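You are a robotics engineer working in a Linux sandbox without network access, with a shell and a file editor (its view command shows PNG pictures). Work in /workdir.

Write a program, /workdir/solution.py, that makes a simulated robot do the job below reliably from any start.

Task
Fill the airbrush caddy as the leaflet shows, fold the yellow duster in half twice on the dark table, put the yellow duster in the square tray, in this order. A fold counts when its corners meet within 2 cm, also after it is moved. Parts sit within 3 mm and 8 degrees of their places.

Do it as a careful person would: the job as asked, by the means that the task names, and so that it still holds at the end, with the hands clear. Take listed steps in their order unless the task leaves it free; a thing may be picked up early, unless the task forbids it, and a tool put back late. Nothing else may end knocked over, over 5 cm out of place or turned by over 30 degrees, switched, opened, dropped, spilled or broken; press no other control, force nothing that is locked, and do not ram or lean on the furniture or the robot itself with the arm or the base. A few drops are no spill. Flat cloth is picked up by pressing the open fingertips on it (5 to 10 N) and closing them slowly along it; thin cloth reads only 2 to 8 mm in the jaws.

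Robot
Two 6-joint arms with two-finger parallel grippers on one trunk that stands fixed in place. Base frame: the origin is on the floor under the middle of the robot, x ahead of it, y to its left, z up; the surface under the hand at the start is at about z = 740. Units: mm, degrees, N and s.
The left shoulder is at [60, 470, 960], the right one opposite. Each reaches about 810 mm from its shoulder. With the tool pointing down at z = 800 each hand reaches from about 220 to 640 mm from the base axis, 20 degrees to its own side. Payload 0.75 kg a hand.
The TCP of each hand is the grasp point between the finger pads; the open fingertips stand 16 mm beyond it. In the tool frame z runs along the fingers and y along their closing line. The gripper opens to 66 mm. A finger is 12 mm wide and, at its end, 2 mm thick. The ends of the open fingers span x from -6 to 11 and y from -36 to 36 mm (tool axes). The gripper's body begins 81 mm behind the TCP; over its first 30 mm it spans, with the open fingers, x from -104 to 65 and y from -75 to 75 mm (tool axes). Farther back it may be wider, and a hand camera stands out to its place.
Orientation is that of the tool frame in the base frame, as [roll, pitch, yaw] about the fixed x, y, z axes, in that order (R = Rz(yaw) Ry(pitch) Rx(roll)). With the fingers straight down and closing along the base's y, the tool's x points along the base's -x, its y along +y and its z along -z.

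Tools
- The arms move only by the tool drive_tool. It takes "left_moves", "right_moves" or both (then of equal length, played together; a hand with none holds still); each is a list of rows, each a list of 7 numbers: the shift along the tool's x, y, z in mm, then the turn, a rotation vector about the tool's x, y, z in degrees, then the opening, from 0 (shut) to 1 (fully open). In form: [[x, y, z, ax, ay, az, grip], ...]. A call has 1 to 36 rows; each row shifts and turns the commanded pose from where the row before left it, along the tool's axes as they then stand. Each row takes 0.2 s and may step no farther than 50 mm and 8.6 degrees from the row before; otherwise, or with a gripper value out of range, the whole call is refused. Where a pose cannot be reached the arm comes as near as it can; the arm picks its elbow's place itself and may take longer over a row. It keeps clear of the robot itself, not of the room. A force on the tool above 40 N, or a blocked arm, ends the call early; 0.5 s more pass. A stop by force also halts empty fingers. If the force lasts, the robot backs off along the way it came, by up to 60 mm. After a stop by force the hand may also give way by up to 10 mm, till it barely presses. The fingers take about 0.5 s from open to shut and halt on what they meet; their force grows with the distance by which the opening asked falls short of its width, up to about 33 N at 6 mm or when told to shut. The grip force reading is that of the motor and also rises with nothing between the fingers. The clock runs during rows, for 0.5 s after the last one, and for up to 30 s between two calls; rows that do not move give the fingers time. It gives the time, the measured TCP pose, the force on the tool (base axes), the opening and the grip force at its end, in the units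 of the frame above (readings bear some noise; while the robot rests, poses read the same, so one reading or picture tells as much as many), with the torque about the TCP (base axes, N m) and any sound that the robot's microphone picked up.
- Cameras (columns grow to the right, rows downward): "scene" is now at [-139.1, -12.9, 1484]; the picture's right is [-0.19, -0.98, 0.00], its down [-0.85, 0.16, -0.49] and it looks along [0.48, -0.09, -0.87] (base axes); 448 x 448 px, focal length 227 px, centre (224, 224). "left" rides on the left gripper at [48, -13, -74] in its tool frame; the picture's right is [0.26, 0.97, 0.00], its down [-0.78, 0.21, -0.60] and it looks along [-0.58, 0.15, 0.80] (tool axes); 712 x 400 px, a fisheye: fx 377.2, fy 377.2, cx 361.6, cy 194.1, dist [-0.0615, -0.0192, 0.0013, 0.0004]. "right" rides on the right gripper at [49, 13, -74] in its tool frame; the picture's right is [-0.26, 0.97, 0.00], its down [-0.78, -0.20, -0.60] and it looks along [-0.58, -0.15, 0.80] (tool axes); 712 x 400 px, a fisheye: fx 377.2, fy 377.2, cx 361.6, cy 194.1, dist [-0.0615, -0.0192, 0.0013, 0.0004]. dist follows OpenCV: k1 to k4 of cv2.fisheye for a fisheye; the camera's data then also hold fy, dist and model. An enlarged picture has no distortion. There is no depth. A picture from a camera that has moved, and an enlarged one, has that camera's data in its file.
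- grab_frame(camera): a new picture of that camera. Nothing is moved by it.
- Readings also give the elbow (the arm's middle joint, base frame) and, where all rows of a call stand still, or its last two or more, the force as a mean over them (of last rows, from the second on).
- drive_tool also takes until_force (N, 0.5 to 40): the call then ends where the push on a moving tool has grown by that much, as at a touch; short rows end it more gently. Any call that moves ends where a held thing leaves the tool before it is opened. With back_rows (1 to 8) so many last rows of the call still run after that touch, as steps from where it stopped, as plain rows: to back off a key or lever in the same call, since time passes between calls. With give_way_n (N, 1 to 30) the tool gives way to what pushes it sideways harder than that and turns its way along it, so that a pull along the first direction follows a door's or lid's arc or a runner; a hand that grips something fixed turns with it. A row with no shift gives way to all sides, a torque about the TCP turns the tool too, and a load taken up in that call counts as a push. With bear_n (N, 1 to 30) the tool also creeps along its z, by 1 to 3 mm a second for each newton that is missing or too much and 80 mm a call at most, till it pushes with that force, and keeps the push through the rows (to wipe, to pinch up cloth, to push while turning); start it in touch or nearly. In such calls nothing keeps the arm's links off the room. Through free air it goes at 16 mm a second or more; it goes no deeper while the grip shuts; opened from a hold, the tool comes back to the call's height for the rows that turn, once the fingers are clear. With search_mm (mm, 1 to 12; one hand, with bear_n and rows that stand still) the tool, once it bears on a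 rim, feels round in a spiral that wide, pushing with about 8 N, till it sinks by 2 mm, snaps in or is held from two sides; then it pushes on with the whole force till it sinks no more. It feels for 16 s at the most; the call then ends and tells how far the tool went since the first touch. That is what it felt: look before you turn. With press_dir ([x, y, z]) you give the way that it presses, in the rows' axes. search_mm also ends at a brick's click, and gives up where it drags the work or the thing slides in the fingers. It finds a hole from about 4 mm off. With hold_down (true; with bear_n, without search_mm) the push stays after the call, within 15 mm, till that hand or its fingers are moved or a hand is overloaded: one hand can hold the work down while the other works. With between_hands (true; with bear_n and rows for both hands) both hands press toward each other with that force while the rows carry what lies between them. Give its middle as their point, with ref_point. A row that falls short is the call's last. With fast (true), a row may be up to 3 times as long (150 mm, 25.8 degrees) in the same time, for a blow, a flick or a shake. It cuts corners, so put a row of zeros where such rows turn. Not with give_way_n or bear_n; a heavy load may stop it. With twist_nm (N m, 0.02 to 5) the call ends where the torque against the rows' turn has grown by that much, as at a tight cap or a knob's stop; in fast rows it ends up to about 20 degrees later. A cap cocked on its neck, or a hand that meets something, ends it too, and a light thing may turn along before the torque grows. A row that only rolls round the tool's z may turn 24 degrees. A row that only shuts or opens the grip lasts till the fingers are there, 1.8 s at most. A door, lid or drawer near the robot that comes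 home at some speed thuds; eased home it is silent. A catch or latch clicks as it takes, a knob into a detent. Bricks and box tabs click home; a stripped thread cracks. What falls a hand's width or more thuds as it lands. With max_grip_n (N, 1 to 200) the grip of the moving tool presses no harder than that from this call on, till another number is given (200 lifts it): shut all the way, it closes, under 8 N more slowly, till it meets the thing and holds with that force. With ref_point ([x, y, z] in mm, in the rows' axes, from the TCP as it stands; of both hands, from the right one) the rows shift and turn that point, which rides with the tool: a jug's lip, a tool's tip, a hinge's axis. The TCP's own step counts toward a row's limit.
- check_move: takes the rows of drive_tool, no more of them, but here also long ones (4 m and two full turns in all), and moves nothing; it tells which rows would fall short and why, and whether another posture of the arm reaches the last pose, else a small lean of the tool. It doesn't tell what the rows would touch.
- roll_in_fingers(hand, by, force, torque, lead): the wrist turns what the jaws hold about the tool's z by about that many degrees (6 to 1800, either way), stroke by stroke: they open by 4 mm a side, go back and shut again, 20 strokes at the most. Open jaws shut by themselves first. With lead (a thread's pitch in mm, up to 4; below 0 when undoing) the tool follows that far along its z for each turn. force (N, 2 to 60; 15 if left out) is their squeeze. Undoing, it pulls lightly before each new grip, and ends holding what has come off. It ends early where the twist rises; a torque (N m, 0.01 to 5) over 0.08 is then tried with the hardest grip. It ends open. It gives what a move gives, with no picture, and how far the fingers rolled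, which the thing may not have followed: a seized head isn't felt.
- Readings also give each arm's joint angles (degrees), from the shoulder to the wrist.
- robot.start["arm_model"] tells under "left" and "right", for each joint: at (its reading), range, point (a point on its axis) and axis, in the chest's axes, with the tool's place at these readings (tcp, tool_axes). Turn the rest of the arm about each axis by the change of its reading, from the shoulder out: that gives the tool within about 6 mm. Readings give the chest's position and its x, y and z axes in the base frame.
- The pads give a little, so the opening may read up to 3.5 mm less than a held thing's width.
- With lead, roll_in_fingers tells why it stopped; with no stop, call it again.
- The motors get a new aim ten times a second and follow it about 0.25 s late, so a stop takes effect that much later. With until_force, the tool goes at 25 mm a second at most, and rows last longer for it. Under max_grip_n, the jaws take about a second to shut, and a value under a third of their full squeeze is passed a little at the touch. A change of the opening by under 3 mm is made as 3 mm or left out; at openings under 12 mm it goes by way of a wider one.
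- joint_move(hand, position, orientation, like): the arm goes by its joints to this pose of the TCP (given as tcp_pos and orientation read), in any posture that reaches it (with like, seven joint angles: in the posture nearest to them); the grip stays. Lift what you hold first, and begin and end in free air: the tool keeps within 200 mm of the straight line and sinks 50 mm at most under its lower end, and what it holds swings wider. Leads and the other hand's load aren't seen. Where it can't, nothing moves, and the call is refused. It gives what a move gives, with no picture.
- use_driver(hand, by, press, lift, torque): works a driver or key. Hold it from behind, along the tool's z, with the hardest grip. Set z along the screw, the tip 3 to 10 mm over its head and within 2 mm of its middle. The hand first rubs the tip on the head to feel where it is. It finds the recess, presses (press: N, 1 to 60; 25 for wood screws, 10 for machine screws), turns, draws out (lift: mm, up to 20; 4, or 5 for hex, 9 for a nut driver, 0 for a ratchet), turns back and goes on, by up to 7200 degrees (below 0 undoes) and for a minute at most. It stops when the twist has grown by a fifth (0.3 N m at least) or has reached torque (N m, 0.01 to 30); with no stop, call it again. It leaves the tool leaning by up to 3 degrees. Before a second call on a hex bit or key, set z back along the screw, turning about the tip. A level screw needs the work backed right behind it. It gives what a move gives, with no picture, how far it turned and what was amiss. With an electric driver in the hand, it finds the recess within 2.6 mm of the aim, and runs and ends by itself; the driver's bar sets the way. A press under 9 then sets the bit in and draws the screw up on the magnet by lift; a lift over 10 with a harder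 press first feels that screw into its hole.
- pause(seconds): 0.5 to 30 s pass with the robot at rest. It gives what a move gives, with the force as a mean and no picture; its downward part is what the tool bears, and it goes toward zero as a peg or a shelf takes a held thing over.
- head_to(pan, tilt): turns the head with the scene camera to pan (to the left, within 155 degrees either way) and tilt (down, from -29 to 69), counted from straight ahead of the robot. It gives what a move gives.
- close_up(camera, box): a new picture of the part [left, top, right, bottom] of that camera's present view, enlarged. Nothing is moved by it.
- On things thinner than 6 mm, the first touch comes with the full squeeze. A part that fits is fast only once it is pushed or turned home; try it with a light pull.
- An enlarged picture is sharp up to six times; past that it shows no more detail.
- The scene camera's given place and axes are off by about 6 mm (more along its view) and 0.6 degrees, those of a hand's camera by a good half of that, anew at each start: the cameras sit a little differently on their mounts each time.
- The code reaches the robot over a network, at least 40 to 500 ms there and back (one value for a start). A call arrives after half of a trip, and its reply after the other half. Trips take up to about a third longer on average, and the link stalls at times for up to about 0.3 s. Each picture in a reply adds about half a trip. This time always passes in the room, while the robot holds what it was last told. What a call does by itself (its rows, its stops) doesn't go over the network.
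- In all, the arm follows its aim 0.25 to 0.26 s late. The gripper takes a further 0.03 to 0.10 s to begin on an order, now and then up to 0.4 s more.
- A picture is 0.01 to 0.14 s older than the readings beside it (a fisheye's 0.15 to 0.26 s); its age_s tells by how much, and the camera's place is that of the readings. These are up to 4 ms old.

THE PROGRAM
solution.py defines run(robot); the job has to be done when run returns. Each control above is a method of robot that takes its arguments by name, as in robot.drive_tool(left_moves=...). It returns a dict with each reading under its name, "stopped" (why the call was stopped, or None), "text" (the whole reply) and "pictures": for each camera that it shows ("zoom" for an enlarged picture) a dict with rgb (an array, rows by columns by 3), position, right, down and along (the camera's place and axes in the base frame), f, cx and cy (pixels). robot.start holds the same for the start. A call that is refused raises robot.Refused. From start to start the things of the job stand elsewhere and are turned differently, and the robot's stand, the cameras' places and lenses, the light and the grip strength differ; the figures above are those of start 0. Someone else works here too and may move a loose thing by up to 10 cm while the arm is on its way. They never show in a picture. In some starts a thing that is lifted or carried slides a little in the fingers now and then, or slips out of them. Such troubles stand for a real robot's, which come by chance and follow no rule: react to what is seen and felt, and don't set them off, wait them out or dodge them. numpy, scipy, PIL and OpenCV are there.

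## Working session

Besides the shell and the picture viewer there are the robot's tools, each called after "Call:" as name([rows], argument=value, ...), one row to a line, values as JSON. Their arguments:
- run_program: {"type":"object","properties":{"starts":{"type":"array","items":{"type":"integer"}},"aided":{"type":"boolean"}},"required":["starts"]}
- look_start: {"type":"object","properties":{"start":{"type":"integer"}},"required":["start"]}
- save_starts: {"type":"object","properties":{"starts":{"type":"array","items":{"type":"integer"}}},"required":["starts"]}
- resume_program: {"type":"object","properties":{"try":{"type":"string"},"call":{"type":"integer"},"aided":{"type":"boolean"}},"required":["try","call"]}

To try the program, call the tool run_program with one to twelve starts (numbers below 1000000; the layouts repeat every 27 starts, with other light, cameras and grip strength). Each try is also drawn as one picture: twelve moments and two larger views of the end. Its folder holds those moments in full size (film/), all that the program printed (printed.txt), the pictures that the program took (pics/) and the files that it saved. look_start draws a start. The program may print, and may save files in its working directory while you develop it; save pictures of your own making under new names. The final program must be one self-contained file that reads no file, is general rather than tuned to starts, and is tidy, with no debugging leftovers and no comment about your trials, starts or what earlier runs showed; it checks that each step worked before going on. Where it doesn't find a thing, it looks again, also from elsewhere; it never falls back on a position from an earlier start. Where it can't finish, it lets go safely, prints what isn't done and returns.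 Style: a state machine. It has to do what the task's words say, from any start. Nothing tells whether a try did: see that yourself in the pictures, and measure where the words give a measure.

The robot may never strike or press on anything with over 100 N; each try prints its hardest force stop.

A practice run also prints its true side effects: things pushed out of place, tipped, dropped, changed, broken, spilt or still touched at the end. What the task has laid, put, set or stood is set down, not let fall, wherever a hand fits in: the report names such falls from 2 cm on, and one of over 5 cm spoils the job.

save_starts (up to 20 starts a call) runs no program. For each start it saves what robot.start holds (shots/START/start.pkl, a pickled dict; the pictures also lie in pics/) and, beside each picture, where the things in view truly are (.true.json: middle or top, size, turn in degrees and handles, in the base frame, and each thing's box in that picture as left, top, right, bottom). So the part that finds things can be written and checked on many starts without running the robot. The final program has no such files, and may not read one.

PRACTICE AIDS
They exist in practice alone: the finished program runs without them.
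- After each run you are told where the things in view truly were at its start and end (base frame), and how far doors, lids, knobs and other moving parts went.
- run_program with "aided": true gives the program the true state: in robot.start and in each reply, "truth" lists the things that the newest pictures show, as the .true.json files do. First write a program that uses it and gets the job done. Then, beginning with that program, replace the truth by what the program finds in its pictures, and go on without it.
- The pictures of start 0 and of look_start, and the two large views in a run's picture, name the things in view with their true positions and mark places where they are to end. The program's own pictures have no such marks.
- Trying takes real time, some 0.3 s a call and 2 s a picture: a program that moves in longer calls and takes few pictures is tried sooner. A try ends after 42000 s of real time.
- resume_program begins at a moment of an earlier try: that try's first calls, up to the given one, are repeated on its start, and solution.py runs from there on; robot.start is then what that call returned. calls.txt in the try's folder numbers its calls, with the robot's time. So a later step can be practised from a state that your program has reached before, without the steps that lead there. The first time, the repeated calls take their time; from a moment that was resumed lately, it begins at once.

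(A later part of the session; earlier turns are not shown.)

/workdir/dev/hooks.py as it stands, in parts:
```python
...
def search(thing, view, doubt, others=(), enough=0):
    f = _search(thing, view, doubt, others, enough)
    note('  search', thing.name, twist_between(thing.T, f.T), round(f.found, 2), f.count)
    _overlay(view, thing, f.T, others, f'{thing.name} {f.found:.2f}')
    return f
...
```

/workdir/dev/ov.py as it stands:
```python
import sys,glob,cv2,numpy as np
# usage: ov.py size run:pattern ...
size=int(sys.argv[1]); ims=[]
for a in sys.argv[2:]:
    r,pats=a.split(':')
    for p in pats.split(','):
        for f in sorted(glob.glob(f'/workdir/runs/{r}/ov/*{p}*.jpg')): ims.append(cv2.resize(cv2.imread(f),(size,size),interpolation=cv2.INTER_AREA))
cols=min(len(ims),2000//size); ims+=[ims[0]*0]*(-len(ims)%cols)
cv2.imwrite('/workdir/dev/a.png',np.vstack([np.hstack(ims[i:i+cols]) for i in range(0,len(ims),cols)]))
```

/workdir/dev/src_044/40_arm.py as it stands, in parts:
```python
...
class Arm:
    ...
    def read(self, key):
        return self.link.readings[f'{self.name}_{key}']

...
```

```bash
cd /workdir/dev; cat an42.py; python an42.py 043,044 2>&1 | cut -c1-260 | head -60
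```

```text
from an9 import *
from replay import load_calls,truth,states
from scipy.spatial.transform import Rotation as Ro
import os
for d in [d for p in sys.argv[1].split(',') for d in (runs(p) if '_' not in p else ['/workdir/runs/'+p])]:
    run=os.path.basename(d); C=load_calls(run); st=states(run); ks=sorted(st)
    s=[k for k in ks if st[k]=='stow']
    if not s: continue
    a=s[-1]; b=min([k for k in ks if k>a]+[len(C)]); out=[]
    for i in range(a,b):
        r=C[i][2]; t=truth(r).get('yellow duster')
        if not t or C[i][0]!='drive_tool': continue
        c=np.array(t['own_corners'],float); R=Ro.from_euler('xyz',r['right_orientation'],degrees=True).as_matrix(); y=R[:2,1]/np.linalg.norm(R[:2,1]); tip=np.array(r['right_tcp_pos'])+16*R[:,2]
        if (tip[:2]-c[0,:2])@y<0: y=-y
        M=np.array([y,[-y[1],y[0]]]); g=lambda k:(M@(c[k]-c[0])[:2])
        o=f"{r['right_opening']:.0f}:{g(3)[0]:.0f},{g(1)[0]:.0f},{g(2)[0]:.0f}@{(M@(tip-c[0])[:2])[0]:.0f},{(M@(tip-c[0])[:2])[1]:.0f}"
        if not out or out[-1].split('@')[0]!=o.split('@')[0] or r['right_opening']<20: out.append(o)
    print(d[-4:],' '.join(out[1:]))
1705 44:13,5,7@119,59 9:14,6,7@106,52 4:14,10,13@120,41 4:13,11,13@106,64 4:13,12,12@92,73 4:13,11,11@87,69 4:11,12,13@100,61 4:13,15,16@114,62 44:13,13,14@127,60
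1710 44:12,2,7@110,70 43:13,3,8@110,71 7:13,2,7@84,77 3:13,3,7@77,85 3:13,2,7@65,88 3:13,3,8@59,90 3:12,2,7@55,87 3:6,3,6@57,91 3:6,4,8@70,90 44:6,3,7@83,93
1739 44:14,2,4@119,59 43:14,2,4@116,57 3:15,2,5@92,61 3:14,2,11@99,58 3:15,4,13@95,62 3:15,4,14@90,66 3:15,2,13@84,65 3:11,2,14@87,68 3:11,4,16@99,62 44:11,4,11@111,64
1744 44:13,3,7@113,54 44:13,4,8@119,55 3:14,4,6@104,44 3:14,3,5@106,44 3:14,2,5@97,59 3:14,1,5@87,64 3:14,2,5@86,63 3:12,2,4@91,63 3:12,3,5@103,61 44:13,3,6@116,63
1773 44:13,9,11@119,60 44:14,10,12@121,60 8:13,10,11@99,65 5:14,12,16@105,59 5:14,13,17@103,61 5:13,13,16@94,65 5:14,13,16@92,61 5:12,12,15@95,57 5:14,17,20@106,58 44:15,16,20@120,56
1774 44:16,12,13@114,62 44:15,12,13@113,62 3:17,12,13@99,66 3:16,11,13@98,66 3:15,11,13@97,66 3:16,12,13@91,65 3:17,12,13@87,63 3:15,13,14@91,63 3:14,13,14@102,59 44:15,14,15@114,61
1802 44:12,1,7@118,54 4:12,0,6@95,72 3:12,0,6@96,72 3:12,-0,6@92,72 3:12,-0,6@86,73 3:12,-1,4@85,69 3:13,0,4@94,63 3:13,1,5@103,64 44:13,0,4@115,65
1806 44:13,4,3@114,67 44:12,3,2@111,66 4:14,4,7@93,61 3:14,4,7@95,59 3:13,6,8@84,65 3:13,6,8@80,65 3:14,6,7@75,64 3:8,12,11@85,64 3:8,12,12@97,64 44:9,12,10@110,65
1810 44:13,4,8@109,72 44:13,5,8@110,72 3:15,4,7@96,71 3:15,5,7@98,69 3:16,4,8@90,74 3:15,3,7@79,77 3:15,3,7@74,74 3:7,2,6@83,73 3:7,2,6@94,71 43:7,2,5@108,73
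1835 44:10,10,11@110,70 44:9,10,11@111,71 6:10,10,11@92,71 5:11,12,13@93,71 4:11,12,13@87,76 3:11,12,13@77,76 3:10,11,12@71,72 3:9,15,17@83,70 3:9,16,17@96,66 44:9,16,17@109,67
1843 44:16,9,5@119,62 44:15,9,5@118,61 7:16,8,5@98,62 4:17,9,1@87,77 4:16,9,-1@80,79 4:16,9,-1@74,80 4:16,8,-1@69,76 4:13,11,4@78,77 4:14,12,6@90,72 44:14,11,6@104,72
1858 44:8,7,11@111,73 7:9,8,12@93,62 7:8,12,18@97,62 7:9,13,19@102,61 44:9,12,17@115,60 66:9,12,17@122,65 44:9,12,17@113,62 44:9,12,18@109,63 7:9,13,18@93,66 6:9,15,22@93,69 6:9,16,24@95,68 44:9,15,23@106,67 66:9,15,23@120,72 44:9,15,23@111,71 44:9,15,22@110,6
0010 44:13,2,6@123,51 44:14,3,7@124,51 8:14,3,5@103,49 3:13,2,7@106,50 3:13,2,6@89,73 3:13,2,7@78,77 3:14,2,6@74,75 3:3,2,6@85,72 3:3,3,8@96,68 44:4,3,8@109,67
0042 44:9,-2,1@107,61 44:9,-2,2@109,61 4:9,-2,2@76,78 3:9,-1,2@76,80 3:8,-1,2@72,80 3:9,-2,2@63,80 3:9,-2,2@63,78 3:4,2,4@75,74 3:3,2,4@86,70 44:3,1,3@98,71
0070 44:15,5,9@116,64 44:16,6,10@114,63 3:16,6,9@92,72 3:15,6,9@93,69 3:15,7,9@82,73 3:16,7,10@77,74 3:16,7,8@77,66 3:15,4,5@83,70 3:14,4,7@93,72 44:15,4,6@107,74
0111 44:13,3,8@124,42 44:13,3,7@124,42 3:14,3,7@111,34 3:14,3,6@114,34 3:14,4,7@104,55 3:14,3,8@100,58 3:13,2,6@93,57 3:13,2,6@100,52 3:13,3,7@109,52 44:13,3,7@120,52
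0115 44:11,2,4@118,50 44:11,3,5@117,51 4:12,3,4@107,32 3:13,3,3@106,37 3:13,2,3@94,64 3:12,1,2@86,70 3:13,0,2@84,68 3:8,1,1@92,63 3:7,1,2@101,62 44:7,1,1@114,62
0144 44:13,4,8@121,60 44:14,4,8@119,60 3:14,4,7@106,60 3:14,4,7@104,61 3:14,3,8@95,65 3:14,4,7@90,66 3:14,3,7@85,61 3:12,3,6@96,56 3:12,4,6@105,53 44:12,3,6@118,54
0174 44:7,4,16@97,61 44:7,5,16@100,60 44:7,5,17@101,63 5:8,4,21@79,68 5:8,8,23@79,69 4:7,7,22@66,74 4:6,6,21@61,75 4:7,6,21@61,73 4:2,12,26@63,77 4:3,13,29@79,71 44:4,12,27@92,75 44:4,13,28@160,79
0202 44:13,0,2@124,48 44:14,1,2@123,46 6:13,-0,0@96,55 3:14,2,2@91,67 3:13,3,3@75,83 3:14,2,2@64,87 3:13,3,1@57,84 3:5,5,3@73,78 3:4,5,5@82,76 44:4,4,4@93,75
0233 44:11,-1,1@113,50 44:12,-1,1@116,51 4:13,-4,-2@77,77 4:12,-5,-3@74,80 4:11,-7,-4@66,85 4:11,-7,-5@55,89 4:11,-6,-4@56,87 4:6,-5,-2@64,80 4:6,-5,-2@71,79 44:6,-5,-1@85,80
0262 44:20,20,13@120,64 44:20,20,14@120,64 4:20,21,16@111,63 4:19,23,16@114,58 4:20,25,19@112,63 4:20,26,18@96,70 4:20,26,18@90,71 4:6,17,8@95,60 3:16,29,20@119,54 44:16,28,21@132,56
0290 44:13,10,8@114,57 44:13,9,7@112,55 3:15,8,7@106,39 3:14,7,7@107,31 3:16,9,8@102,39 3:15,8,7@99,40 3:16,8,8@95,40 3:7,6,5@92,52 3:6,6,5@104,46 44:7,6,6@116,48
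0318 44:16,7,7@116,72 7:16,7,7@99,78 3:15,10,11@86,94 3:15,11,10@78,95 3:14,11,10@62,95 3:15,12,9@57,88 3:8,20,20@86,75 3:8,21,22@99,71 44:8,19,19@112,71
```

```bash
cd /workdir/dev; cat > an50.py <<'EOF'
import sys,glob,re
for pat in sys.argv[1].split(','):
  for d in sorted(glob.glob(f'/workdir/runs/{pat}*')):
    L=open(d+'/notes.txt').read().split('\n'); st=None; out=[]
    for l in L:
        m=re.search(r'STATE (\w+)',l)
        if m: st=m[1]; done=False; continue
        if st==sys.argv[2] and not done:
            b=l.split('] ',1)[-1]
            if b.startswith(('press','closed','under','STOPPED','tilts')): out.append(re.sub(r'\s+',' ',b)[:(16 if b.startswith(('tilts','STOP')) else 70)])
            if b.startswith('under') or (sys.argv[2]!='fold_again' and b.startswith('closed')): done=True; print(d[-5:],' | '.join(out)); out=[]
EOF
python an50.py 041,042,043,044,045,046 fold_again; sed -n 1,400p ../src/40_arm.py | grep -n "def pushing" -A22
```

```text
t6182 tilts 1.91 12.09 | press [ 0.09 0.41 -0.7 1.5 0.3 14.6 ] | closed [ 2.28 1.62 -0.2 1.1 3.2 9.8 3.4 13.1 ] | under 94.59
t6202 tilts 1.91 12.09 | press [ 0.61 -0.6 -0.96 -1.5 -2.8 16.3 ] | closed [ 1.41 0.36 -0.39 0.5 2.8 8.7 7.7 11.6 ] | under 3.27
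t6220 tilts 1.91 12.09 | press [-0.93 -0.93 -1.13 0.5 -0.4 14.4 ] | closed [ 0.47 0.08 -0.57 2.1 3.8 8.2 3. 20.3 ] | under 95.0
t6253 tilts 1.91 12.09 | press [-1.87 -2.98 -1.39 -1. -3.6 17.8 ] | closed [-0.43 -2.45 -0.38 2.4 2.6 7.5 3.3 33.2 ] | under 96.68
t6268 tilts 1.91 12.09 | press [-0.96 1.4 -0.47 1.4 4.6 16.3 ] | closed [-1.98 0. -0.19 -0.9 2. 8.1 3.6 24.1 ] | under 92.93
t6300 tilts 1.91 12.09 | press [-0.36 0.65 -1.19 1.5 0.1 13.5 ] | closed [ 0.53 1.99 -0.3 0.4 3.1 8.2 7.7 3.5 ] | under 88.35
t6329 tilts 1.91 12.09 | press [ 0.51 -0.17 -0.9 3. 2.4 16.5 ] | closed [ 1.13 -0.19 -0.34 0.8 3. 8. 6.7 16.2 ] | under 93.45
t6363 tilts 1.91 12.09 | press [-0.55 0.34 -0.79 0.8 2.6 14.2 ] | closed [-0.06 0.98 0.04 1. 3.8 6.5 8.1 8.7 ] | under 5.94
t6392 tilts 1.91 12.09 | press [-0.42 -0.64 -0.6 1.6 1.9 14.8 ] | closed [-1.5 0.72 0.48 0.9 4.3 7.6 8.3 10.2 ] | under 3.59
t6423 tilts 1.91 12.09 | press [ 0.22 -0.35 -2.29 0.8 0.6 10.5 ] | closed [ 1.62 0.62 -2.13 2.2 3.5 6.7 3.3 11.4 ] | under 89.66
t6426 tilts 1.91 12.09 | press [-0.31 -1.9 -2.48 1. -1.4 14.1 ] | closed [ 0.9 -0.89 -1.91 1.6 4.6 4.3 3. 33.2 ] | under 89.38
t6461 tilts 1.91 12.09 | press [-0.08 -1.47 -0.78 -1.2 -0.8 14.7 ] | closed [ 0.66 -0.1 -0.35 1.2 3.6 9.6 3.5 28.4 ] | under 99.75
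t6481 tilts 1.91 12.09 | press [ 0.08 0.62 -0.74 0.7 -0.3 14.5 ] | closed [ 1.56 1.91 -0.18 2.6 4.5 6. 3.5 8.2 ] | under 97.01
t6509 tilts 1.91 12.09 | press [-0.83 0.63 -1.39 -2.1 -2. 15.3 ] | closed [ 1.29 -0.02 -0.04 0.7 3.1 8. 8.1 12.3 ] | tilts 1.91 12.09 | press [ 0.47 0.89 -1.21 1.3 0.3 15.2 ] | closed [ 1.59 -0.23 -0.49 1.7 3.9 5.2 3.4 28.6 ] | under 86.28
t6537 tilts 1.91 12.09 | press [-0.16 -0.24 -2.13 3. 0.8 10.8 ] | closed [ 2.05 1.68 -1.93 0.4 3.8 6.2 3.8 7.5 ] | under 120.0
t6566 tilts 1.91 12.09 | press [-0.16 -0.05 -1.01 -0.5 -2.9 15.6 ] | closed [-0.47 0.42 -0.32 -0.3 2.8 8.8 3. 24.7 ] | under 93.48
t6595 tilts 1.91 12.09 | press [-1.08 -1.21 -1.26 0. 1.5 15.2 ] | closed [ 0.57 -0.32 -0.6 1.4 4.4 7.2 2.9 33.3 ] | under 97.27
t6628 tilts 1.91 12.09 | press [-0.23 -0.89 -1.02 2.5 1.7 17.3 ] | closed [-0.67 -0.86 -0.26 -1. 1.9 10.3 8.3 11.7 ] | tilts 1.91 12.09 | press [-0.66 -0.28 -0.96 1.5 -0.9 15.9 ] | closed [ 2.09 -0.81 -0.68 2.3 3.7 6.8 3.1 26.2 ] | under 71.58
t6656 tilts 1.91 12.09 | press [-1.95 -0.77 -1.24 0.2 2.1 16.8 ] | closed [ 1.01 -0.81 -0.44 1.5 5.3 7.3 3.6 30. ] | under 79.16
t6684 tilts 1.91 12.09 | press [ 0.48 -2.39 -2.45 1.6 1.2 15. ] | closed [ 1.14 -1.23 -1.98 1.7 3.4 6. 3.1 15.1 ] | under 89.02
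t6713 tilts 1.91 12.09 | press [ 0.19 0.02 -0.65 2.1 3.4 18. ] | closed [ 0.61 1.75 -0.21 0.4 2.4 9.8 3.1 33.6 ] | under 84.51
t6745 tilts 1.91 12.09 | press [ 0.33 -0.02 -0.62 1.9 1.7 16.7 ] | closed [ 0.74 1.24 -0.02 1. 4.6 7. 2.9 33.8 ] | under 86.51
t6773 tilts 1.91 12.09 | press [-1.61 -1.39 -1.59 -2.3 -2.5 14.1 ] | closed [ 0.32 -0.6 -1.12 1.8 2.5 3.5 3. 24.9 ] | under 88.14
t6802 tilts 1.91 12.09 | press [-0.58 -1.05 -1.32 0.6 -1.4 15.4 ] | closed [ 1.46 -0.23 -0.68 1.2 2.7 7.5 3.2 22.5 ] | under 105.06
t1705 tilts 1.99 12.01 | press [ 0.31 -1.78 -0.54 2.9 2.6 14.5 ] | closed [ 1.38 -1.11 -0.05 1.8 3.5 5.8 4.1 6.6 ] | under 100.13
t1710 tilts 1.99 12.01 | press [ 1.06 -0.24 -1.01 2.4 4.6 13.4 ] | closed [-0.17 -0.05 -0.6 0.6 2.7 7.7 3.2 21.8 ] | under 87.99
t1739 tilts 1.99 12.01 | press [ 0.88 1.1 -1.27 0.1 0. 11. ] | closed [ 2.66 0.99 -0.58 4.2 4.9 5.4 3.2 33.1 ] | under 97.09
t1744 tilts 1.99 12.01 | press [-0.31 -1.44 -1.72 -1.3 -2.6 14.5 ] | closed [ 0.51 0.26 -1.09 1.5 4.6 7.5 3.2 33.6 ] | under 93.36
t1773 tilts 1.99 12.01 | press [-0.26 -0.44 -1.35 2.4 5.3 11.9 ] | closed [ 0.81 1.33 -0.79 0.5 2.7 8.4 3.2 21.2 ] | under 86.38
t1774 tilts 1.99 12.01 | press [-0. -0.86 -1.17 4.9 3.8 14.2 ] | closed [ 0.27 1.17 -0.77 2.9 4.1 8. 3.6 8.4 ] | under 83.15
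t1802 tilts 1.99 12.01 | press [ 1.02 -0.8 -0.83 0.5 0.8 16.1 ] | closed [ 0.02 0.87 -0.6 -0.4 1.3 7.4 3.5 23.9 ] | under 91.6
t1806 tilts 1.99 12.01 | press [-0.99 -0.21 -2.45 0.1 -0.2 15.3 ] | closed [ 0.2 -0.59 -1.61 0.3 1.3 5.5 3. 30.7 ] | under 92.28
t1810 tilts 1.99 12.01 | press [-0.23 1.09 -1.89 2.1 2.6 13.4 ] | closed [ 4.04 1.63 -1.21 1.4 2.4 6.7 3.4 31.1 ] | under 97.97
t1835 tilts 1.99 12.01 | press [ 1.5 0.12 -0.74 -1.5 -1.7 13.9 ] | closed [ 2.91 -0.38 -0.17 2.5 4.2 6.1 3.6 9.1 ] | under 89.92
t1843 tilts 1.99 12.01 | press [ 0.1 -1.36 -1.42 2.7 1.7 16.2 ] | closed [-0.67 -1.3 -0.5 -0.9 2.2 9. 8.3 12.6 ] | under 3.51
t1843 tilts 1.99 12.01 | press [-0.59 -1.25 -1.53 -1.8 -0.7 16.1 ] | closed [ 0.24 -1.02 -0.82 0.7 3.9 7.4 7. 27.8 ] | under 89.9
t1858 tilts 1.99 12.01 | press [-0.95 -1.73 -2.93 -1.8 2. 13.6 ] | closed [ 0.71 -2.81 -2.15 1.5 4.1 5.6 4.8 5.2 ] | under 97.92
20010 tilts 1.99 12.01 | press [-0.04 -0.34 -0.99 0.6 -0.4 17.4 ] | closed [-0.04 0.23 -0.06 0.1 3.3 7.9 8.2 10.1 ] | under 90.21
20042 tilts 1.99 12.01 | press [-0.18 -1.22 -0.53 1.4 2. 14.9 ] | closed [ 1.55 -0.53 -0.11 1.4 2.6 10.5 3.8 7.3 ] | under 92.2
20070 tilts 1.99 12.01 | press [-0.68 -0.52 -1.57 -1.3 -2. 13.7 ] | closed [ 0.62 0.38 -0.96 1.5 3.3 5.3 3.6 32.4 ] | under 94.89
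20111 tilts 1.99 12.01 | press [-0.39 -0.51 -1.47 1.9 1.2 15.1 ] | closed [ 0.46 -0.41 -0.81 -0.6 1.7 5.5 4.4 29.9 ] | under 85.79
20115 tilts 1.99 12.01 | press [ 0.09 -1.67 -1.5 0.7 2.4 11.8 ] | closed [ 1.81 -1.98 -0.88 1.6 3.3 5.3 3.1 12.1 ] | under 94.26
20144 tilts 1.99 12.01 | press [-0.75 -1.34 -1.22 1.1 -1. 15.6 ] | closed [ 1.41 -1.41 -0.61 1.5 3.2 7.5 3.3 18.4 ] | under 92.36
20174 tilts 1.99 12.01 | press [-1.38 -0.37 -1.36 -0.2 -0.1 15.2 ] | closed [ 0.37 0.28 -0.24 1.2 2.6 7.3 4.7 33.2 ] | under 89.5
20202 tilts 1.99 12.01 | press [-0.15 -0.72 -0.78 0.1 -0.3 10.9 ] | closed [ 0.3 0.61 -0.3 0. 2.7 7.8 3.1 20.2 ] | under 94.07
20233 tilts 1.99 12.01 | press [ 0.6 1.47 0.48 -0.2 0.3 12.1 ] | closed [ 3.04 1.81 0.65 1. 3.8 9. 2.9 32.4 ] | under 92.19
20262 tilts 1.99 12.01 | press [-0.25 0.55 -0.59 4.3 1.8 16.4 ] | closed [-2.24 0.38 0.1 -2. 1.1 12. 8. 11.6 ] | under 73.99
20290 tilts 1.99 12.01 | press [-0.05 0.29 -0.49 2.6 2.6 14. ] | closed [ 1.61 0.44 -0.35 1.5 3.8 5.5 2.9 33.1 ] | under 88.94
20318 tilts 1.99 12.01 | press [ 0.66 -0.28 -0.97 0.8 2.9 13.1 ] | closed [ 1.07 -0.83 -0.23 0. 3.2 7. 7.6 11.5 ] | under 85.72
t6808 tilts 1.99 12.01 | press [-1.53 -1.17 -2.22 1.6 0. 14.5 ] | closed [ 0.01 -0.66 -1.38 1.2 3.8 8.6 3.8 18. ] | under 84.85
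t6831 tilts 1.99 12.01 | press [-0.24 -0.38 -0.91 -0.6 -1.8 17.4 ] | closed [-0.65 -0.45 -0.68 -0.2 1.5 12. 3.2 21.3 ] | under 92.08
t6859 tilts 1.99 12.01 | press [-1.97 -2.24 -1.75 1.1 -0.8 12.6 ] | closed [ 0.1 -1.32 -0.87 0. 2.5 9.7 3.5 33.8 ] | under 83.03
t6891 tilts 1.99 12.01 | press [ 0.65 -0.72 -0.35 0.4 -2. 16.7 ] | closed [ 2.1 -0.71 0.36 1.6 4.7 4.4 4.2 21.9 ] | under 95.03
t6914 tilts 1.99 12.01 | press [-1.01 0.63 -1.27 -1.1 -0.5 14.1 ] | closed [ 1.48 -0.29 -0.61 0.6 2.4 8.7 3.4 28.7 ] | under 82.28
t6944 tilts 1.99 12.01 | press [ 0.21 0.19 -0.85 -2. -1.4 14.8 ] | closed [ 2.12 1.25 -0.46 0.3 2.2 9.9 3.1 29.4 ] | under 93.91
t6984 tilts 1.99 12.01 | press [-0.48 -1.46 -1.08 2.2 1.8 13. ] | closed [ 0.15 -0.3 -0.26 0.6 2.9 7.8 5.1 20.9 ] | under 94.11
t7002 tilts 1.99 12.01 | press [-1.4 -0.3 -1.56 0.8 4. 15.5 ] | closed [-0.96 -0.76 -0.3 -0.2 3.4 6.6 4.2 10.8 ] | under 102.26
t7028 tilts 1.99 12.01 | press [-0.41 -0.88 -1.07 -1.8 -1.7 16.5 ] | closed [-2.12 1.57 -0.23 -0.7 3.6 10.6 3. 22. ] | under 90.07
t7068 tilts 1.99 12.01 | press [-1.14 -1.02 -1.2 -2.1 -2.6 18. ] | closed [ 0.3 0.78 -0.66 1.2 2.9 5.9 3. 33.1 ] | under 89.03
t7096 tilts 1.99 12.01 | press [ 0.83 -0.58 -0.47 2.7 2. 14.6 ] | closed [ 1.52 0.5 -0.01 0.5 2.2 10. 2.9 32.3 ] | under 87.2
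t7111 tilts 1.99 12.01 | press [ 0.92 1.27 -0.94 1.1 -0.3 12.4 ] | closed [ 2.39 2.15 -0.45 2.3 3.2 8.6 3. 32.6 ] | under 94.68
t7146 tilts 1.99 12.01 | press [-0.37 0.56 -1.07 0.8 0.9 12.9 ] | closed [ 1.83 2.02 -0.24 1.9 5.2 7.7 3.8 7.6 ] | under 80.82
t7176 tilts 1.99 12.01 | press [ 0.19 0.26 -0.48 0.8 2.9 14.9 ] | closed [ 0.83 1.04 -0.1 0.7 2.5 8.9 2.9 33.2 ] | under 91.07
t7187 tilts 1.99 12.01 | press [-0.46 0.33 -1.25 3. 2.3 14.5 ] | closed [ 0.76 1.5 -0.69 1.7 2.8 8.7 3.2 24.9 ] | under 94.35
t7217 tilts 1.99 12.01 | press [ 0.8 0.06 -0.5 1.5 0.5 15.7 ] | closed [ 2.12 0.26 -0.02 1.4 2.6 9.1 3.2 27.9 ] | under 93.32
t7236 tilts 1.99 12.01 | press [-0.5 -1.41 -2.06 2.2 1.1 15. ] | closed [ 1.5 -0.3 -1.62 1.6 3.6 8.2 3.6 10.1 ] | under 88.22
t7274 tilts 1.99 12.01 | press [-0.39 0.29 -1.12 -1.2 -0.7 12.8 ] | closed [-0.72 -1.11 -0.3 1.1 2.4 10.3 8.4 9.8 ] | under 80.04
t7309 tilts 1.99 12.01 | press [ 1.56 -2.53 -0.93 0.8 -1. 16.4 ] | closed [ 0.61 -0.88 0.04 0.7 3.3 8.2 7.8 19.5 ] | under 87.09
t7323 tilts 1.99 12.01 | press [ 0.35 -1.63 -0.73 1. -0.1 15.2 ] | closed [-0.13 -0.81 0.14 -0.5 2.3 8.4 7.5 8.5 ] | under 4.95
t7323 tilts 1.99 12.01 | press [-0.04 0.51 -0.63 0.7 0.5 14.5 ] | STOPPED stopped  | press [-0.59 0.92 -0.49 0.1 2. 13.1 ] | closed [-1.98 1.23 0.03 -2. 1.4 11.3 8.7 12.6 ] | under 85.46
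t7361 tilts 1.99 12.01 | press [ 0.72 0.07 -0.74 0.9 0. 14.6 ] | closed [ 1.11 0.62 -0.51 0.9 4.2 9.8 4.2 6.3 ] | under 88.92
t7373 tilts 1.99 12.01 | press [-0.15 -1.25 -1.88 -1. -3.7 16.1 ] | closed [ 1.35 0.11 -1.45 0.5 2.9 7.7 4.2 5.8 ] | under 93.28
t7424 tilts 1.99 12.01 | press [-0.32 -0.31 -0.62 -1.7 -1.8 15.1 ] | closed [ 1.98 -0.34 -0.19 1.9 2.9 6.8 3.5 10.9 ] | under 94.24
t7434 tilts 1.99 12.01 | press [-0.26 0.13 -0.62 -1.2 -1.8 15.4 ] | closed [ 1.32 0.1 -0.13 -0.8 2.3 8.2 4.8 5.1 ] | under 88.01
281:    def pushing(self, poses, force):
282-        """A route that asks the soft joints so far beyond poses that the tool pushes with a force on what it touches."""
283-        route = self.route(np.array(poses))
284-        return route + force @ self.levers(route[-1], np.zeros(3)) / RAD / 1000 / self.STIFFNESS
285-
286-    def check_hold(self, width):
287-        if self.opening < width - 6:
288-            name, self.held = self.held.name, None
289-            raise Trouble(f'the {name} has slipped from the fingers')
290-
291-    def set_opening(self, opening, **options):
292-        self.follow([self.q], opening, False, **options)
293-
294-    def look(self, points):
295-        """An enlarged picture of the hand camera that holds the points."""
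296-        self.calibration.wander(abs(self.q - self.last_look) @ (8, 8, 6, 4, 4, 2))
297-        self.last_look = self.q
298-        T, lens = self.calibration.camera(self.q), self.lens
299-        local = carry(inverse(T), points)
300-        off_axis = np.minimum(np.arctan2(norm(local[:, :2]), local[:, 2]), 1.0)
301-        radius = off_axis * (1 + np.polyval([*lens['dist'][::-1], 0], off_axis ** 2))
302-        uv = unit(local[:, :2]) * radius[:, None] * lens['f'] + (lens['cx'], lens['cy'])
303-        size = np.array(lens['rgb'].shape[1::-1])
```

```bash
cd /workdir/dev; python ov.py 480 046_start7274:2_under,2_laid,3_taken 046_start7176:3_taken 046_start7309:2_under,2_laid,3_taken 046_start7217:3_taken 046_start7187:2_under,2_laid,3_taken 046_start7236:3_taken
```

```text
(no output)
```

View /workdir/dev/a.png

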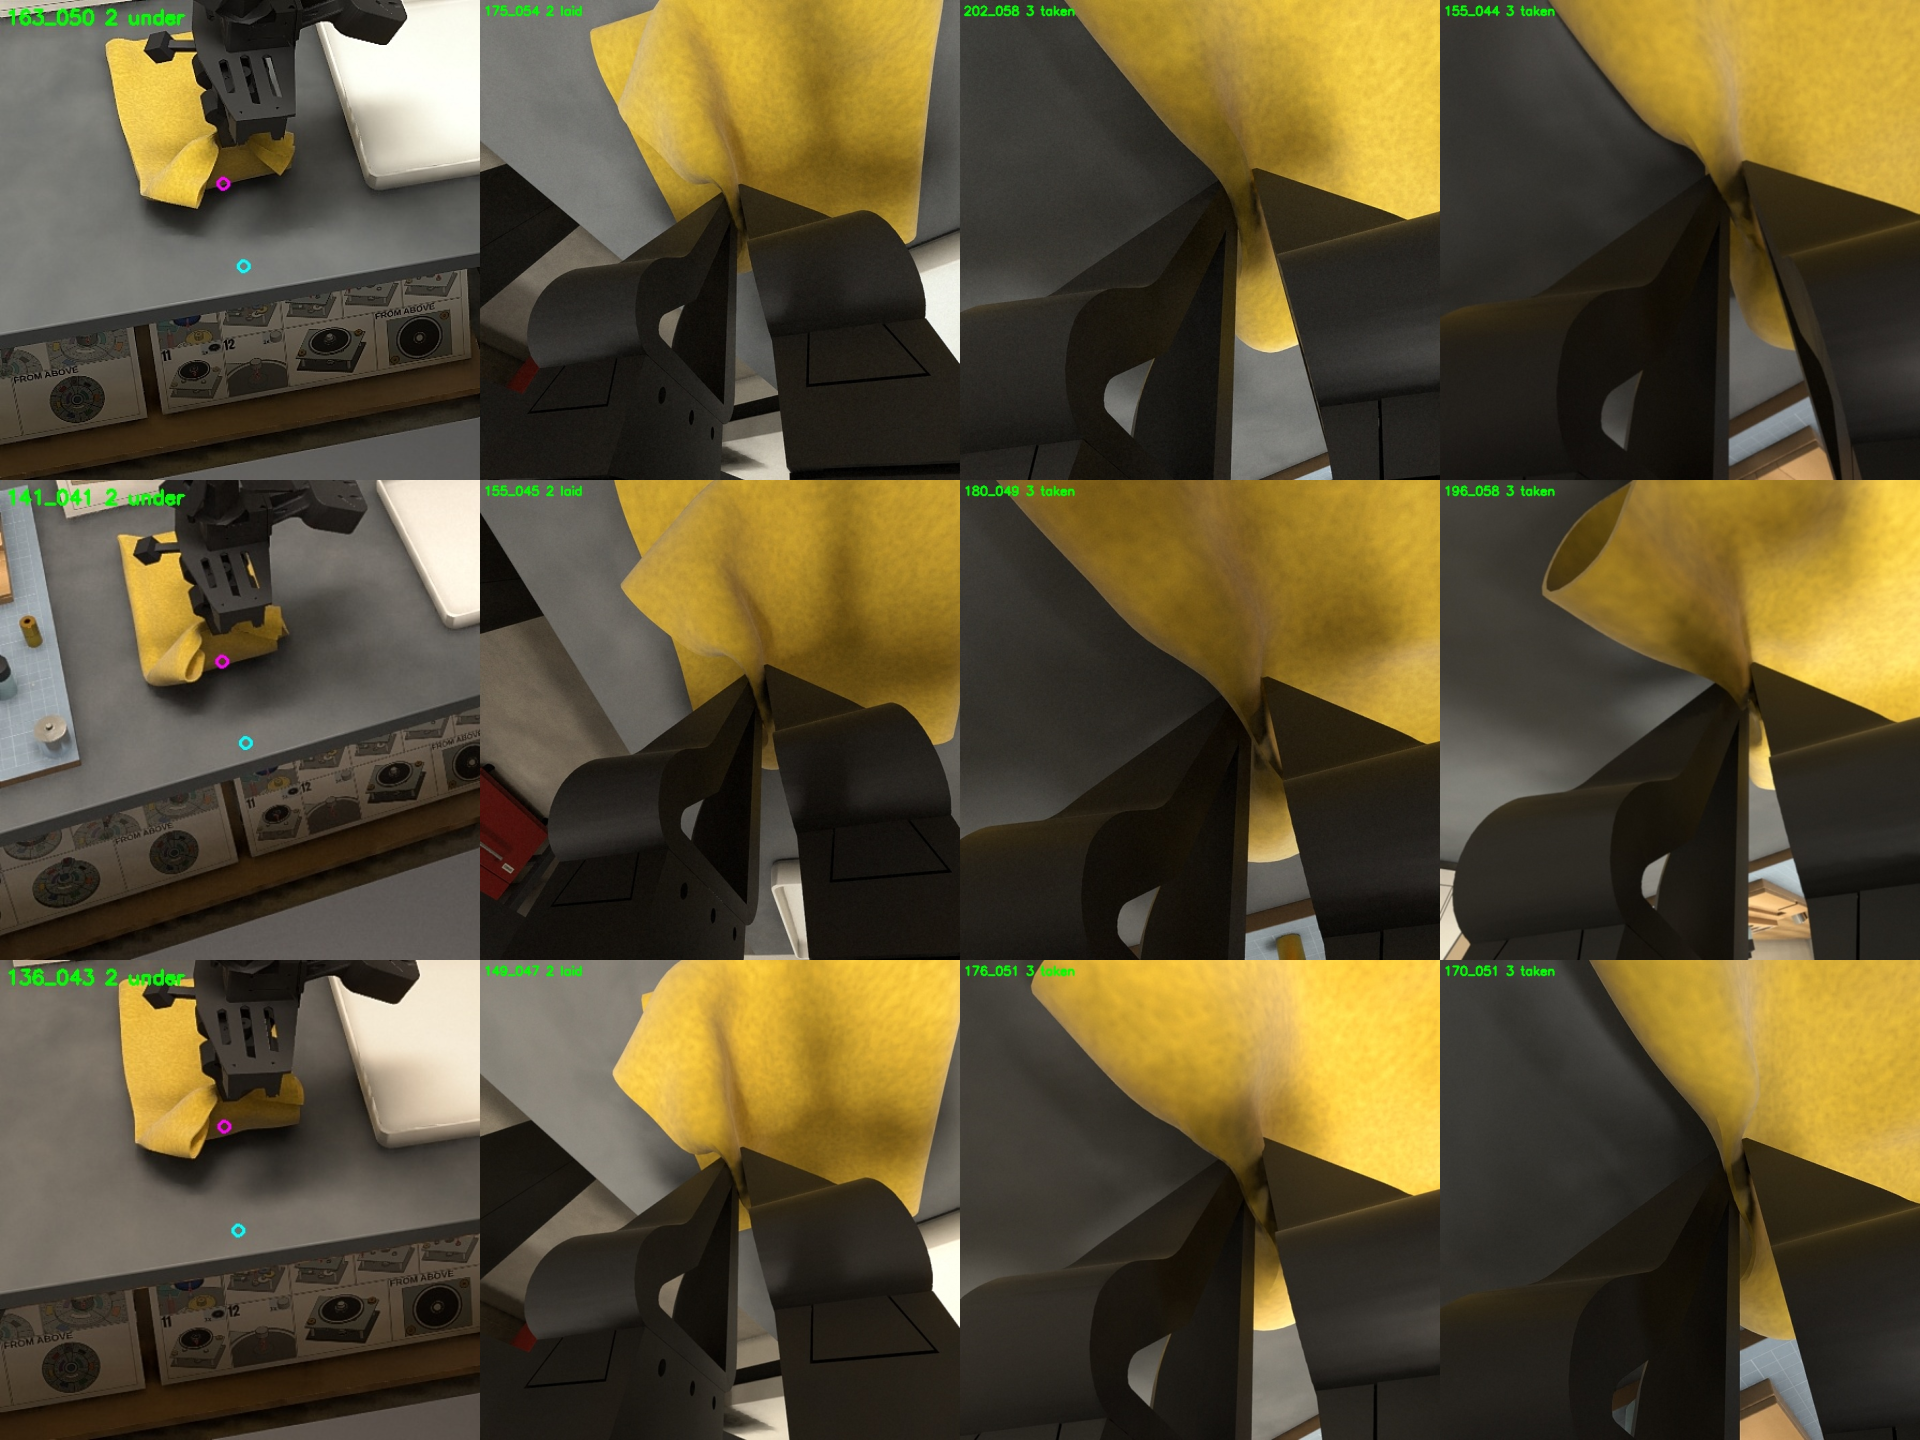

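```bash
cd /workdir; sed -n 150,345p src/40_arm.py
```

```text
        self.aim, self.aim_known = self.chain.forward(self.q - self.lag.mean(0)), False
        self.grip, self.held, self.parked = 1.0, None, False
        self.tones = np.float32([5.25, -0.04, 0])

    def read(self, key):
        return self.link.readings[f'{self.name}_{key}']

    def read_pose(self):
        return pose(Rotation.from_euler('xyz', self.read('orientation'), degrees=True).as_matrix(), self.read('tcp_pos'))

    @property
    def q(self):
        coarse = np.delete(np.array(self.read('joint angles'), float), 2)
        fine = self.chain.joints(self.read_pose())
        return fine if abs(fine - coarse).max() < 2 else coarse

    @property
    def T(self):
        return self.calibration.tool(self.q)

    def uncertainty(self, T):
        """The standard deviation of the tool's place at a pose, in mm."""
        q = self.calibration.joints(T)
        H = self.calibration.sensitivity(lambda state: self.calibration.tool(q, state))[:3]
        return np.sqrt(np.linalg.eigvalsh(H @ self.calibration.doubt @ H.T)[-1])

    @property
    def opening(self):
        return self.read('opening')

    def margin(self, q):
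        """Degrees to the nearest limit of each joint."""
        return np.minimum(q - self.LOWEST, self.HIGHEST - q)

    def route(self, poses):
        q = self.calibration.joints(poses)
        if self.margin(q).min() < -1.4 or abs(np.diff(np.vstack([self.q, q]), axis=0)).max() > 60:
            raise Trouble('a pose is out of reach')
        return q

    def aims(self, route, relax):
        """Commanded poses that lead the joints along a route in spite of their friction.
        With `relax`, joints that have no way to go are commanded so that they stay well stuck."""
        lag, before, out = self.q - self.chain.joints(self.aim), self.q, []
        if relax:
            lag[2:] = self.lag.mean(0)[2:]
        for q in route:
            moving = abs(q - before) > self.LEAST_STEP
            lag = np.where(moving, self.lag[(q > before) * 1, np.arange(6)], lag)
            before = np.where(moving, q, before)
            out.append(self.chain.forward(before - lag))
        return out

    def learn_lag(self, before, route):
        """Update the friction estimate from where a free move ended."""
        lag = self.q - self.chain.joints(self.aim)
        steps = np.diff(np.vstack([before, route]), axis=0)
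        for joint, asked in enumerate(steps.T):
            tail = np.cumsum(asked[::-1])
            if abs(tail).max() > self.LEAST_STEP:
                up = int(tail[np.argmax(abs(tail) > self.LEAST_STEP)] > 0)
                change = lag[joint] - self.lag[up, joint]
                self.lag[up, joint] += 0.6 * change
                self.lag[1 - up, joint] += 0.3 * change * (len(route) > 8)
        middle, half = self.lag.mean(0), np.maximum((self.lag[0] - self.lag[1]) / 2, 0.02)
        self.lag = middle + np.outer((1, -1), half)

    def follow(self, route, opening=None, free=True, **options):
        return drive({self: route}, opening, free, **options)

    def move(self, T, opening=None, pace=0.6, free=True, **options):
        """Go straight to a pose."""
        return self.follow(self.route(straight(self.T, T, pace)), opening, free, **options)

    def miss(self, T, point):
        """How far a point of the tool is from where the pose T would put it."""
        return carry(T, point) - carry(self.T, point)

    def settle(self, T, point=(0, 0, 10), within=0.6, tries=3):
        """Correct the pose until a point of the tool is in its place."""
        if norm(twist_between(self.T, T)[3:]) > 1.5:
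            self.move(T, pace=0.3)
        settle({self: carry(T, point)}, point, within, tries)

    def levers(self, q, point):
        """How a point of the tool moves for a degree of each joint."""
        places = [carry(self.calibration.tool(q + step), point) for step in np.vstack([np.zeros(6), np.eye(6) / 10])]
        return 10 * (places[1:] - places[0]).T

    def nudge(self, point, goal):
        """A short route that takes a point of the tool to a goal; the wrist, which sticks, is left alone."""
        J = self.levers(self.q, point)[:, :3]
        step = np.r_[np.linalg.solve(J.T @ J + 0.3 * np.eye(3), J.T @ (goal - carry(self.T, point))), 0, 0, 0]
        return self.q + step * np.array([[0.5], [1]])

    def shoulder_step(self, point, goal):
        """The step of the two shoulder joints, which alone move smoothly, that takes a point of the tool to the height
        and bearing of a goal; and by how much it then falls short of the goal."""
        step, outward = np.zeros(6), unit((goal - self.chain.shoulder) * (1, 1, 0))
        for _ in range(2):
            *turns, short = np.linalg.solve(np.c_[self.levers(self.q + step, point)[:, :2], outward],
                                            goal - carry(self.calibration.tool(self.q + step), point))
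            step[:2] += turns
        return step, short

    def line_up(self, point, goal, height):
        """Hold a point of the tool at a height over a goal, so that the shoulder's lift alone lowers it onto that."""
        for _ in range(7):
            (step, short), J = self.shoulder_step(point, goal), self.levers(self.q, point)
            note('  line', short, step[0] * norm(J[:, 0]), carry(self.T, point)[2] - goal[2], self.q - self.chain.joints(self.aim))  # dev
            if abs(short) < 0.55 and abs(step[0]) * norm(J[:, 0]) < 0.4:
                return
            fixes = np.array([np.linalg.solve(J[:, [0, 1, joint]], goal - carry(self.T, point) - J @ step) for joint in (2, 3, 4)])
            joint = 2 + np.argmin(abs(fixes[:, 2]) * (3, 1.3, 1))
            away = np.zeros(6)
            if abs(short) >= 0.55:
                step[[0, 1, joint]] += np.clip(fixes[joint - 2], -3, 3)
                # A joint that sticks ends where it should only at the end of a brisk move.
                away[joint] = 1.3 * np.sign(J[2, joint])
            step[1] += height / J[2, 1]
            step[1] *= abs(step[1] * J[2, 1]) > 2
            self.follow(self.q + step + np.outer((1, 1, 0) if away.any() else (0,), away), relax=True)

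    def jump(self, q):
        """Go by joint_move, which also tells the commanded pose anew."""
        aim = self.chain.forward(q - self.lag.mean(0))
        reply = self.link.call('joint_move', hand=self.name, position=aim[:3, 3].tolist(),
                               orientation=Rotation.from_matrix(aim[:3, :3]).as_euler('xyz', degrees=True).tolist(),
                               like=np.insert(q, 2, 0).tolist())
        self.aim, self.aim_known = aim, not reply['stopped']

    def pushing(self, poses, force):
        """A route that asks the soft joints so far beyond poses that the tool pushes with a force on what it touches."""
        route = self.route(np.array(poses))
        return route + force @ self.levers(route[-1], np.zeros(3)) / RAD / 1000 / self.STIFFNESS

    def check_hold(self, width):
        if self.opening < width - 6:
            name, self.held = self.held.name, None
            raise Trouble(f'the {name} has slipped from the fingers')

    def set_opening(self, opening, **options):
        self.follow([self.q], opening, False, **options)

    def look(self, points):
        """An enlarged picture of the hand camera that holds the points."""
        self.calibration.wander(abs(self.q - self.last_look) @ (8, 8, 6, 4, 4, 2))
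        self.last_look = self.q
        T, lens = self.calibration.camera(self.q), self.lens
        local = carry(inverse(T), points)
        off_axis = np.minimum(np.arctan2(norm(local[:, :2]), local[:, 2]), 1.0)
        radius = off_axis * (1 + np.polyval([*lens['dist'][::-1], 0], off_axis ** 2))
        uv = unit(local[:, :2]) * radius[:, None] * lens['f'] + (lens['cx'], lens['cy'])
        size = np.array(lens['rgb'].shape[1::-1])
        half = np.minimum(np.clip(np.ptp(uv, axis=0).max() / 2 + 6, 65, 260), size / 2)
        centre = np.clip((uv.min(0) + uv.max(0)) / 2, half, size - half)
        box = np.r_[centre - half, centre + half].astype(int).tolist()
        picture = self.link.call('close_up', camera=self.name, box=box)['pictures']['zoom']
        view = View(picture['rgb'], picture['f'], (picture['cx'], picture['cy']), T,
                    Thing('fingers', Fingers(self.opening), self.T))
        balance(view, self.tones)
        return view

    def observe(self, view, thing, others=(), least=0.5):
        """Find a thing near its expected pose, and learn about the arm from it. Gives the thing as seen, or None."""
        calibration, q = self.calibration, self.q
        seen_from_camera = inverse(view.T) @ thing.T
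        H = calibration.sensitivity(lambda state: calibration.camera(q, state) @ seen_from_camera)
        doubt = H @ calibration.doubt @ H.T + thing.doubt
        found = search(thing, view, doubt, others, 0.7 * (thing.name in KIT))
        if found.found < least or found.count < 20:
            return None
        if surprise(thing.T, found.T, doubt) < 45:
            calibration.learn(H, doubt, twist_between(thing.T, found.T), found.information / 4)
        correction = calibration.camera(q) @ inverse(view.T)
        view.T, view.hand = calibration.camera(q), view.hand.at(self.T)
        seen = thing.at(correction @ found.T)
        seen.doubt = np.linalg.inv(np.linalg.inv(thing.doubt) + found.information / 20) + spread(0.7, 0.7)
        return seen

    def find_fingertips(self):
        """Learn where the hand camera sits from the fingertips in its picture."""
        calibration, tips = self.calibration, Thing('fingertips', Fingertips(self.opening), np.eye(4))
        view = self.look(carry(self.T, [(x, y, 16) for x in (-25, 20) for y in (-55, 55)]))
        view.T, view.hand = twisted(calibration.mount, calibration.state[calibration.MOUNT]), None
        H = calibration.sensitivity(lambda state: twisted(calibration.mount, state[calibration.MOUNT]) @ inverse(view.T))
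        doubt = H @ calibration.doubt @ H.T + spread(0.15, 0.2)
        found = search(tips, view, doubt)
        if found.found > 0.6:
            calibration.learn(H, doubt, twist_between(tips.T, found.T), found.information / 4)
        return found.found > 0.6


def drive(routes, opening=None, free=True, expect_stop=False, relax=False, **options):
    """Play routes of equal length for one or both arms. `opening` is one width or one for each row."""
    arms = list(routes)
```

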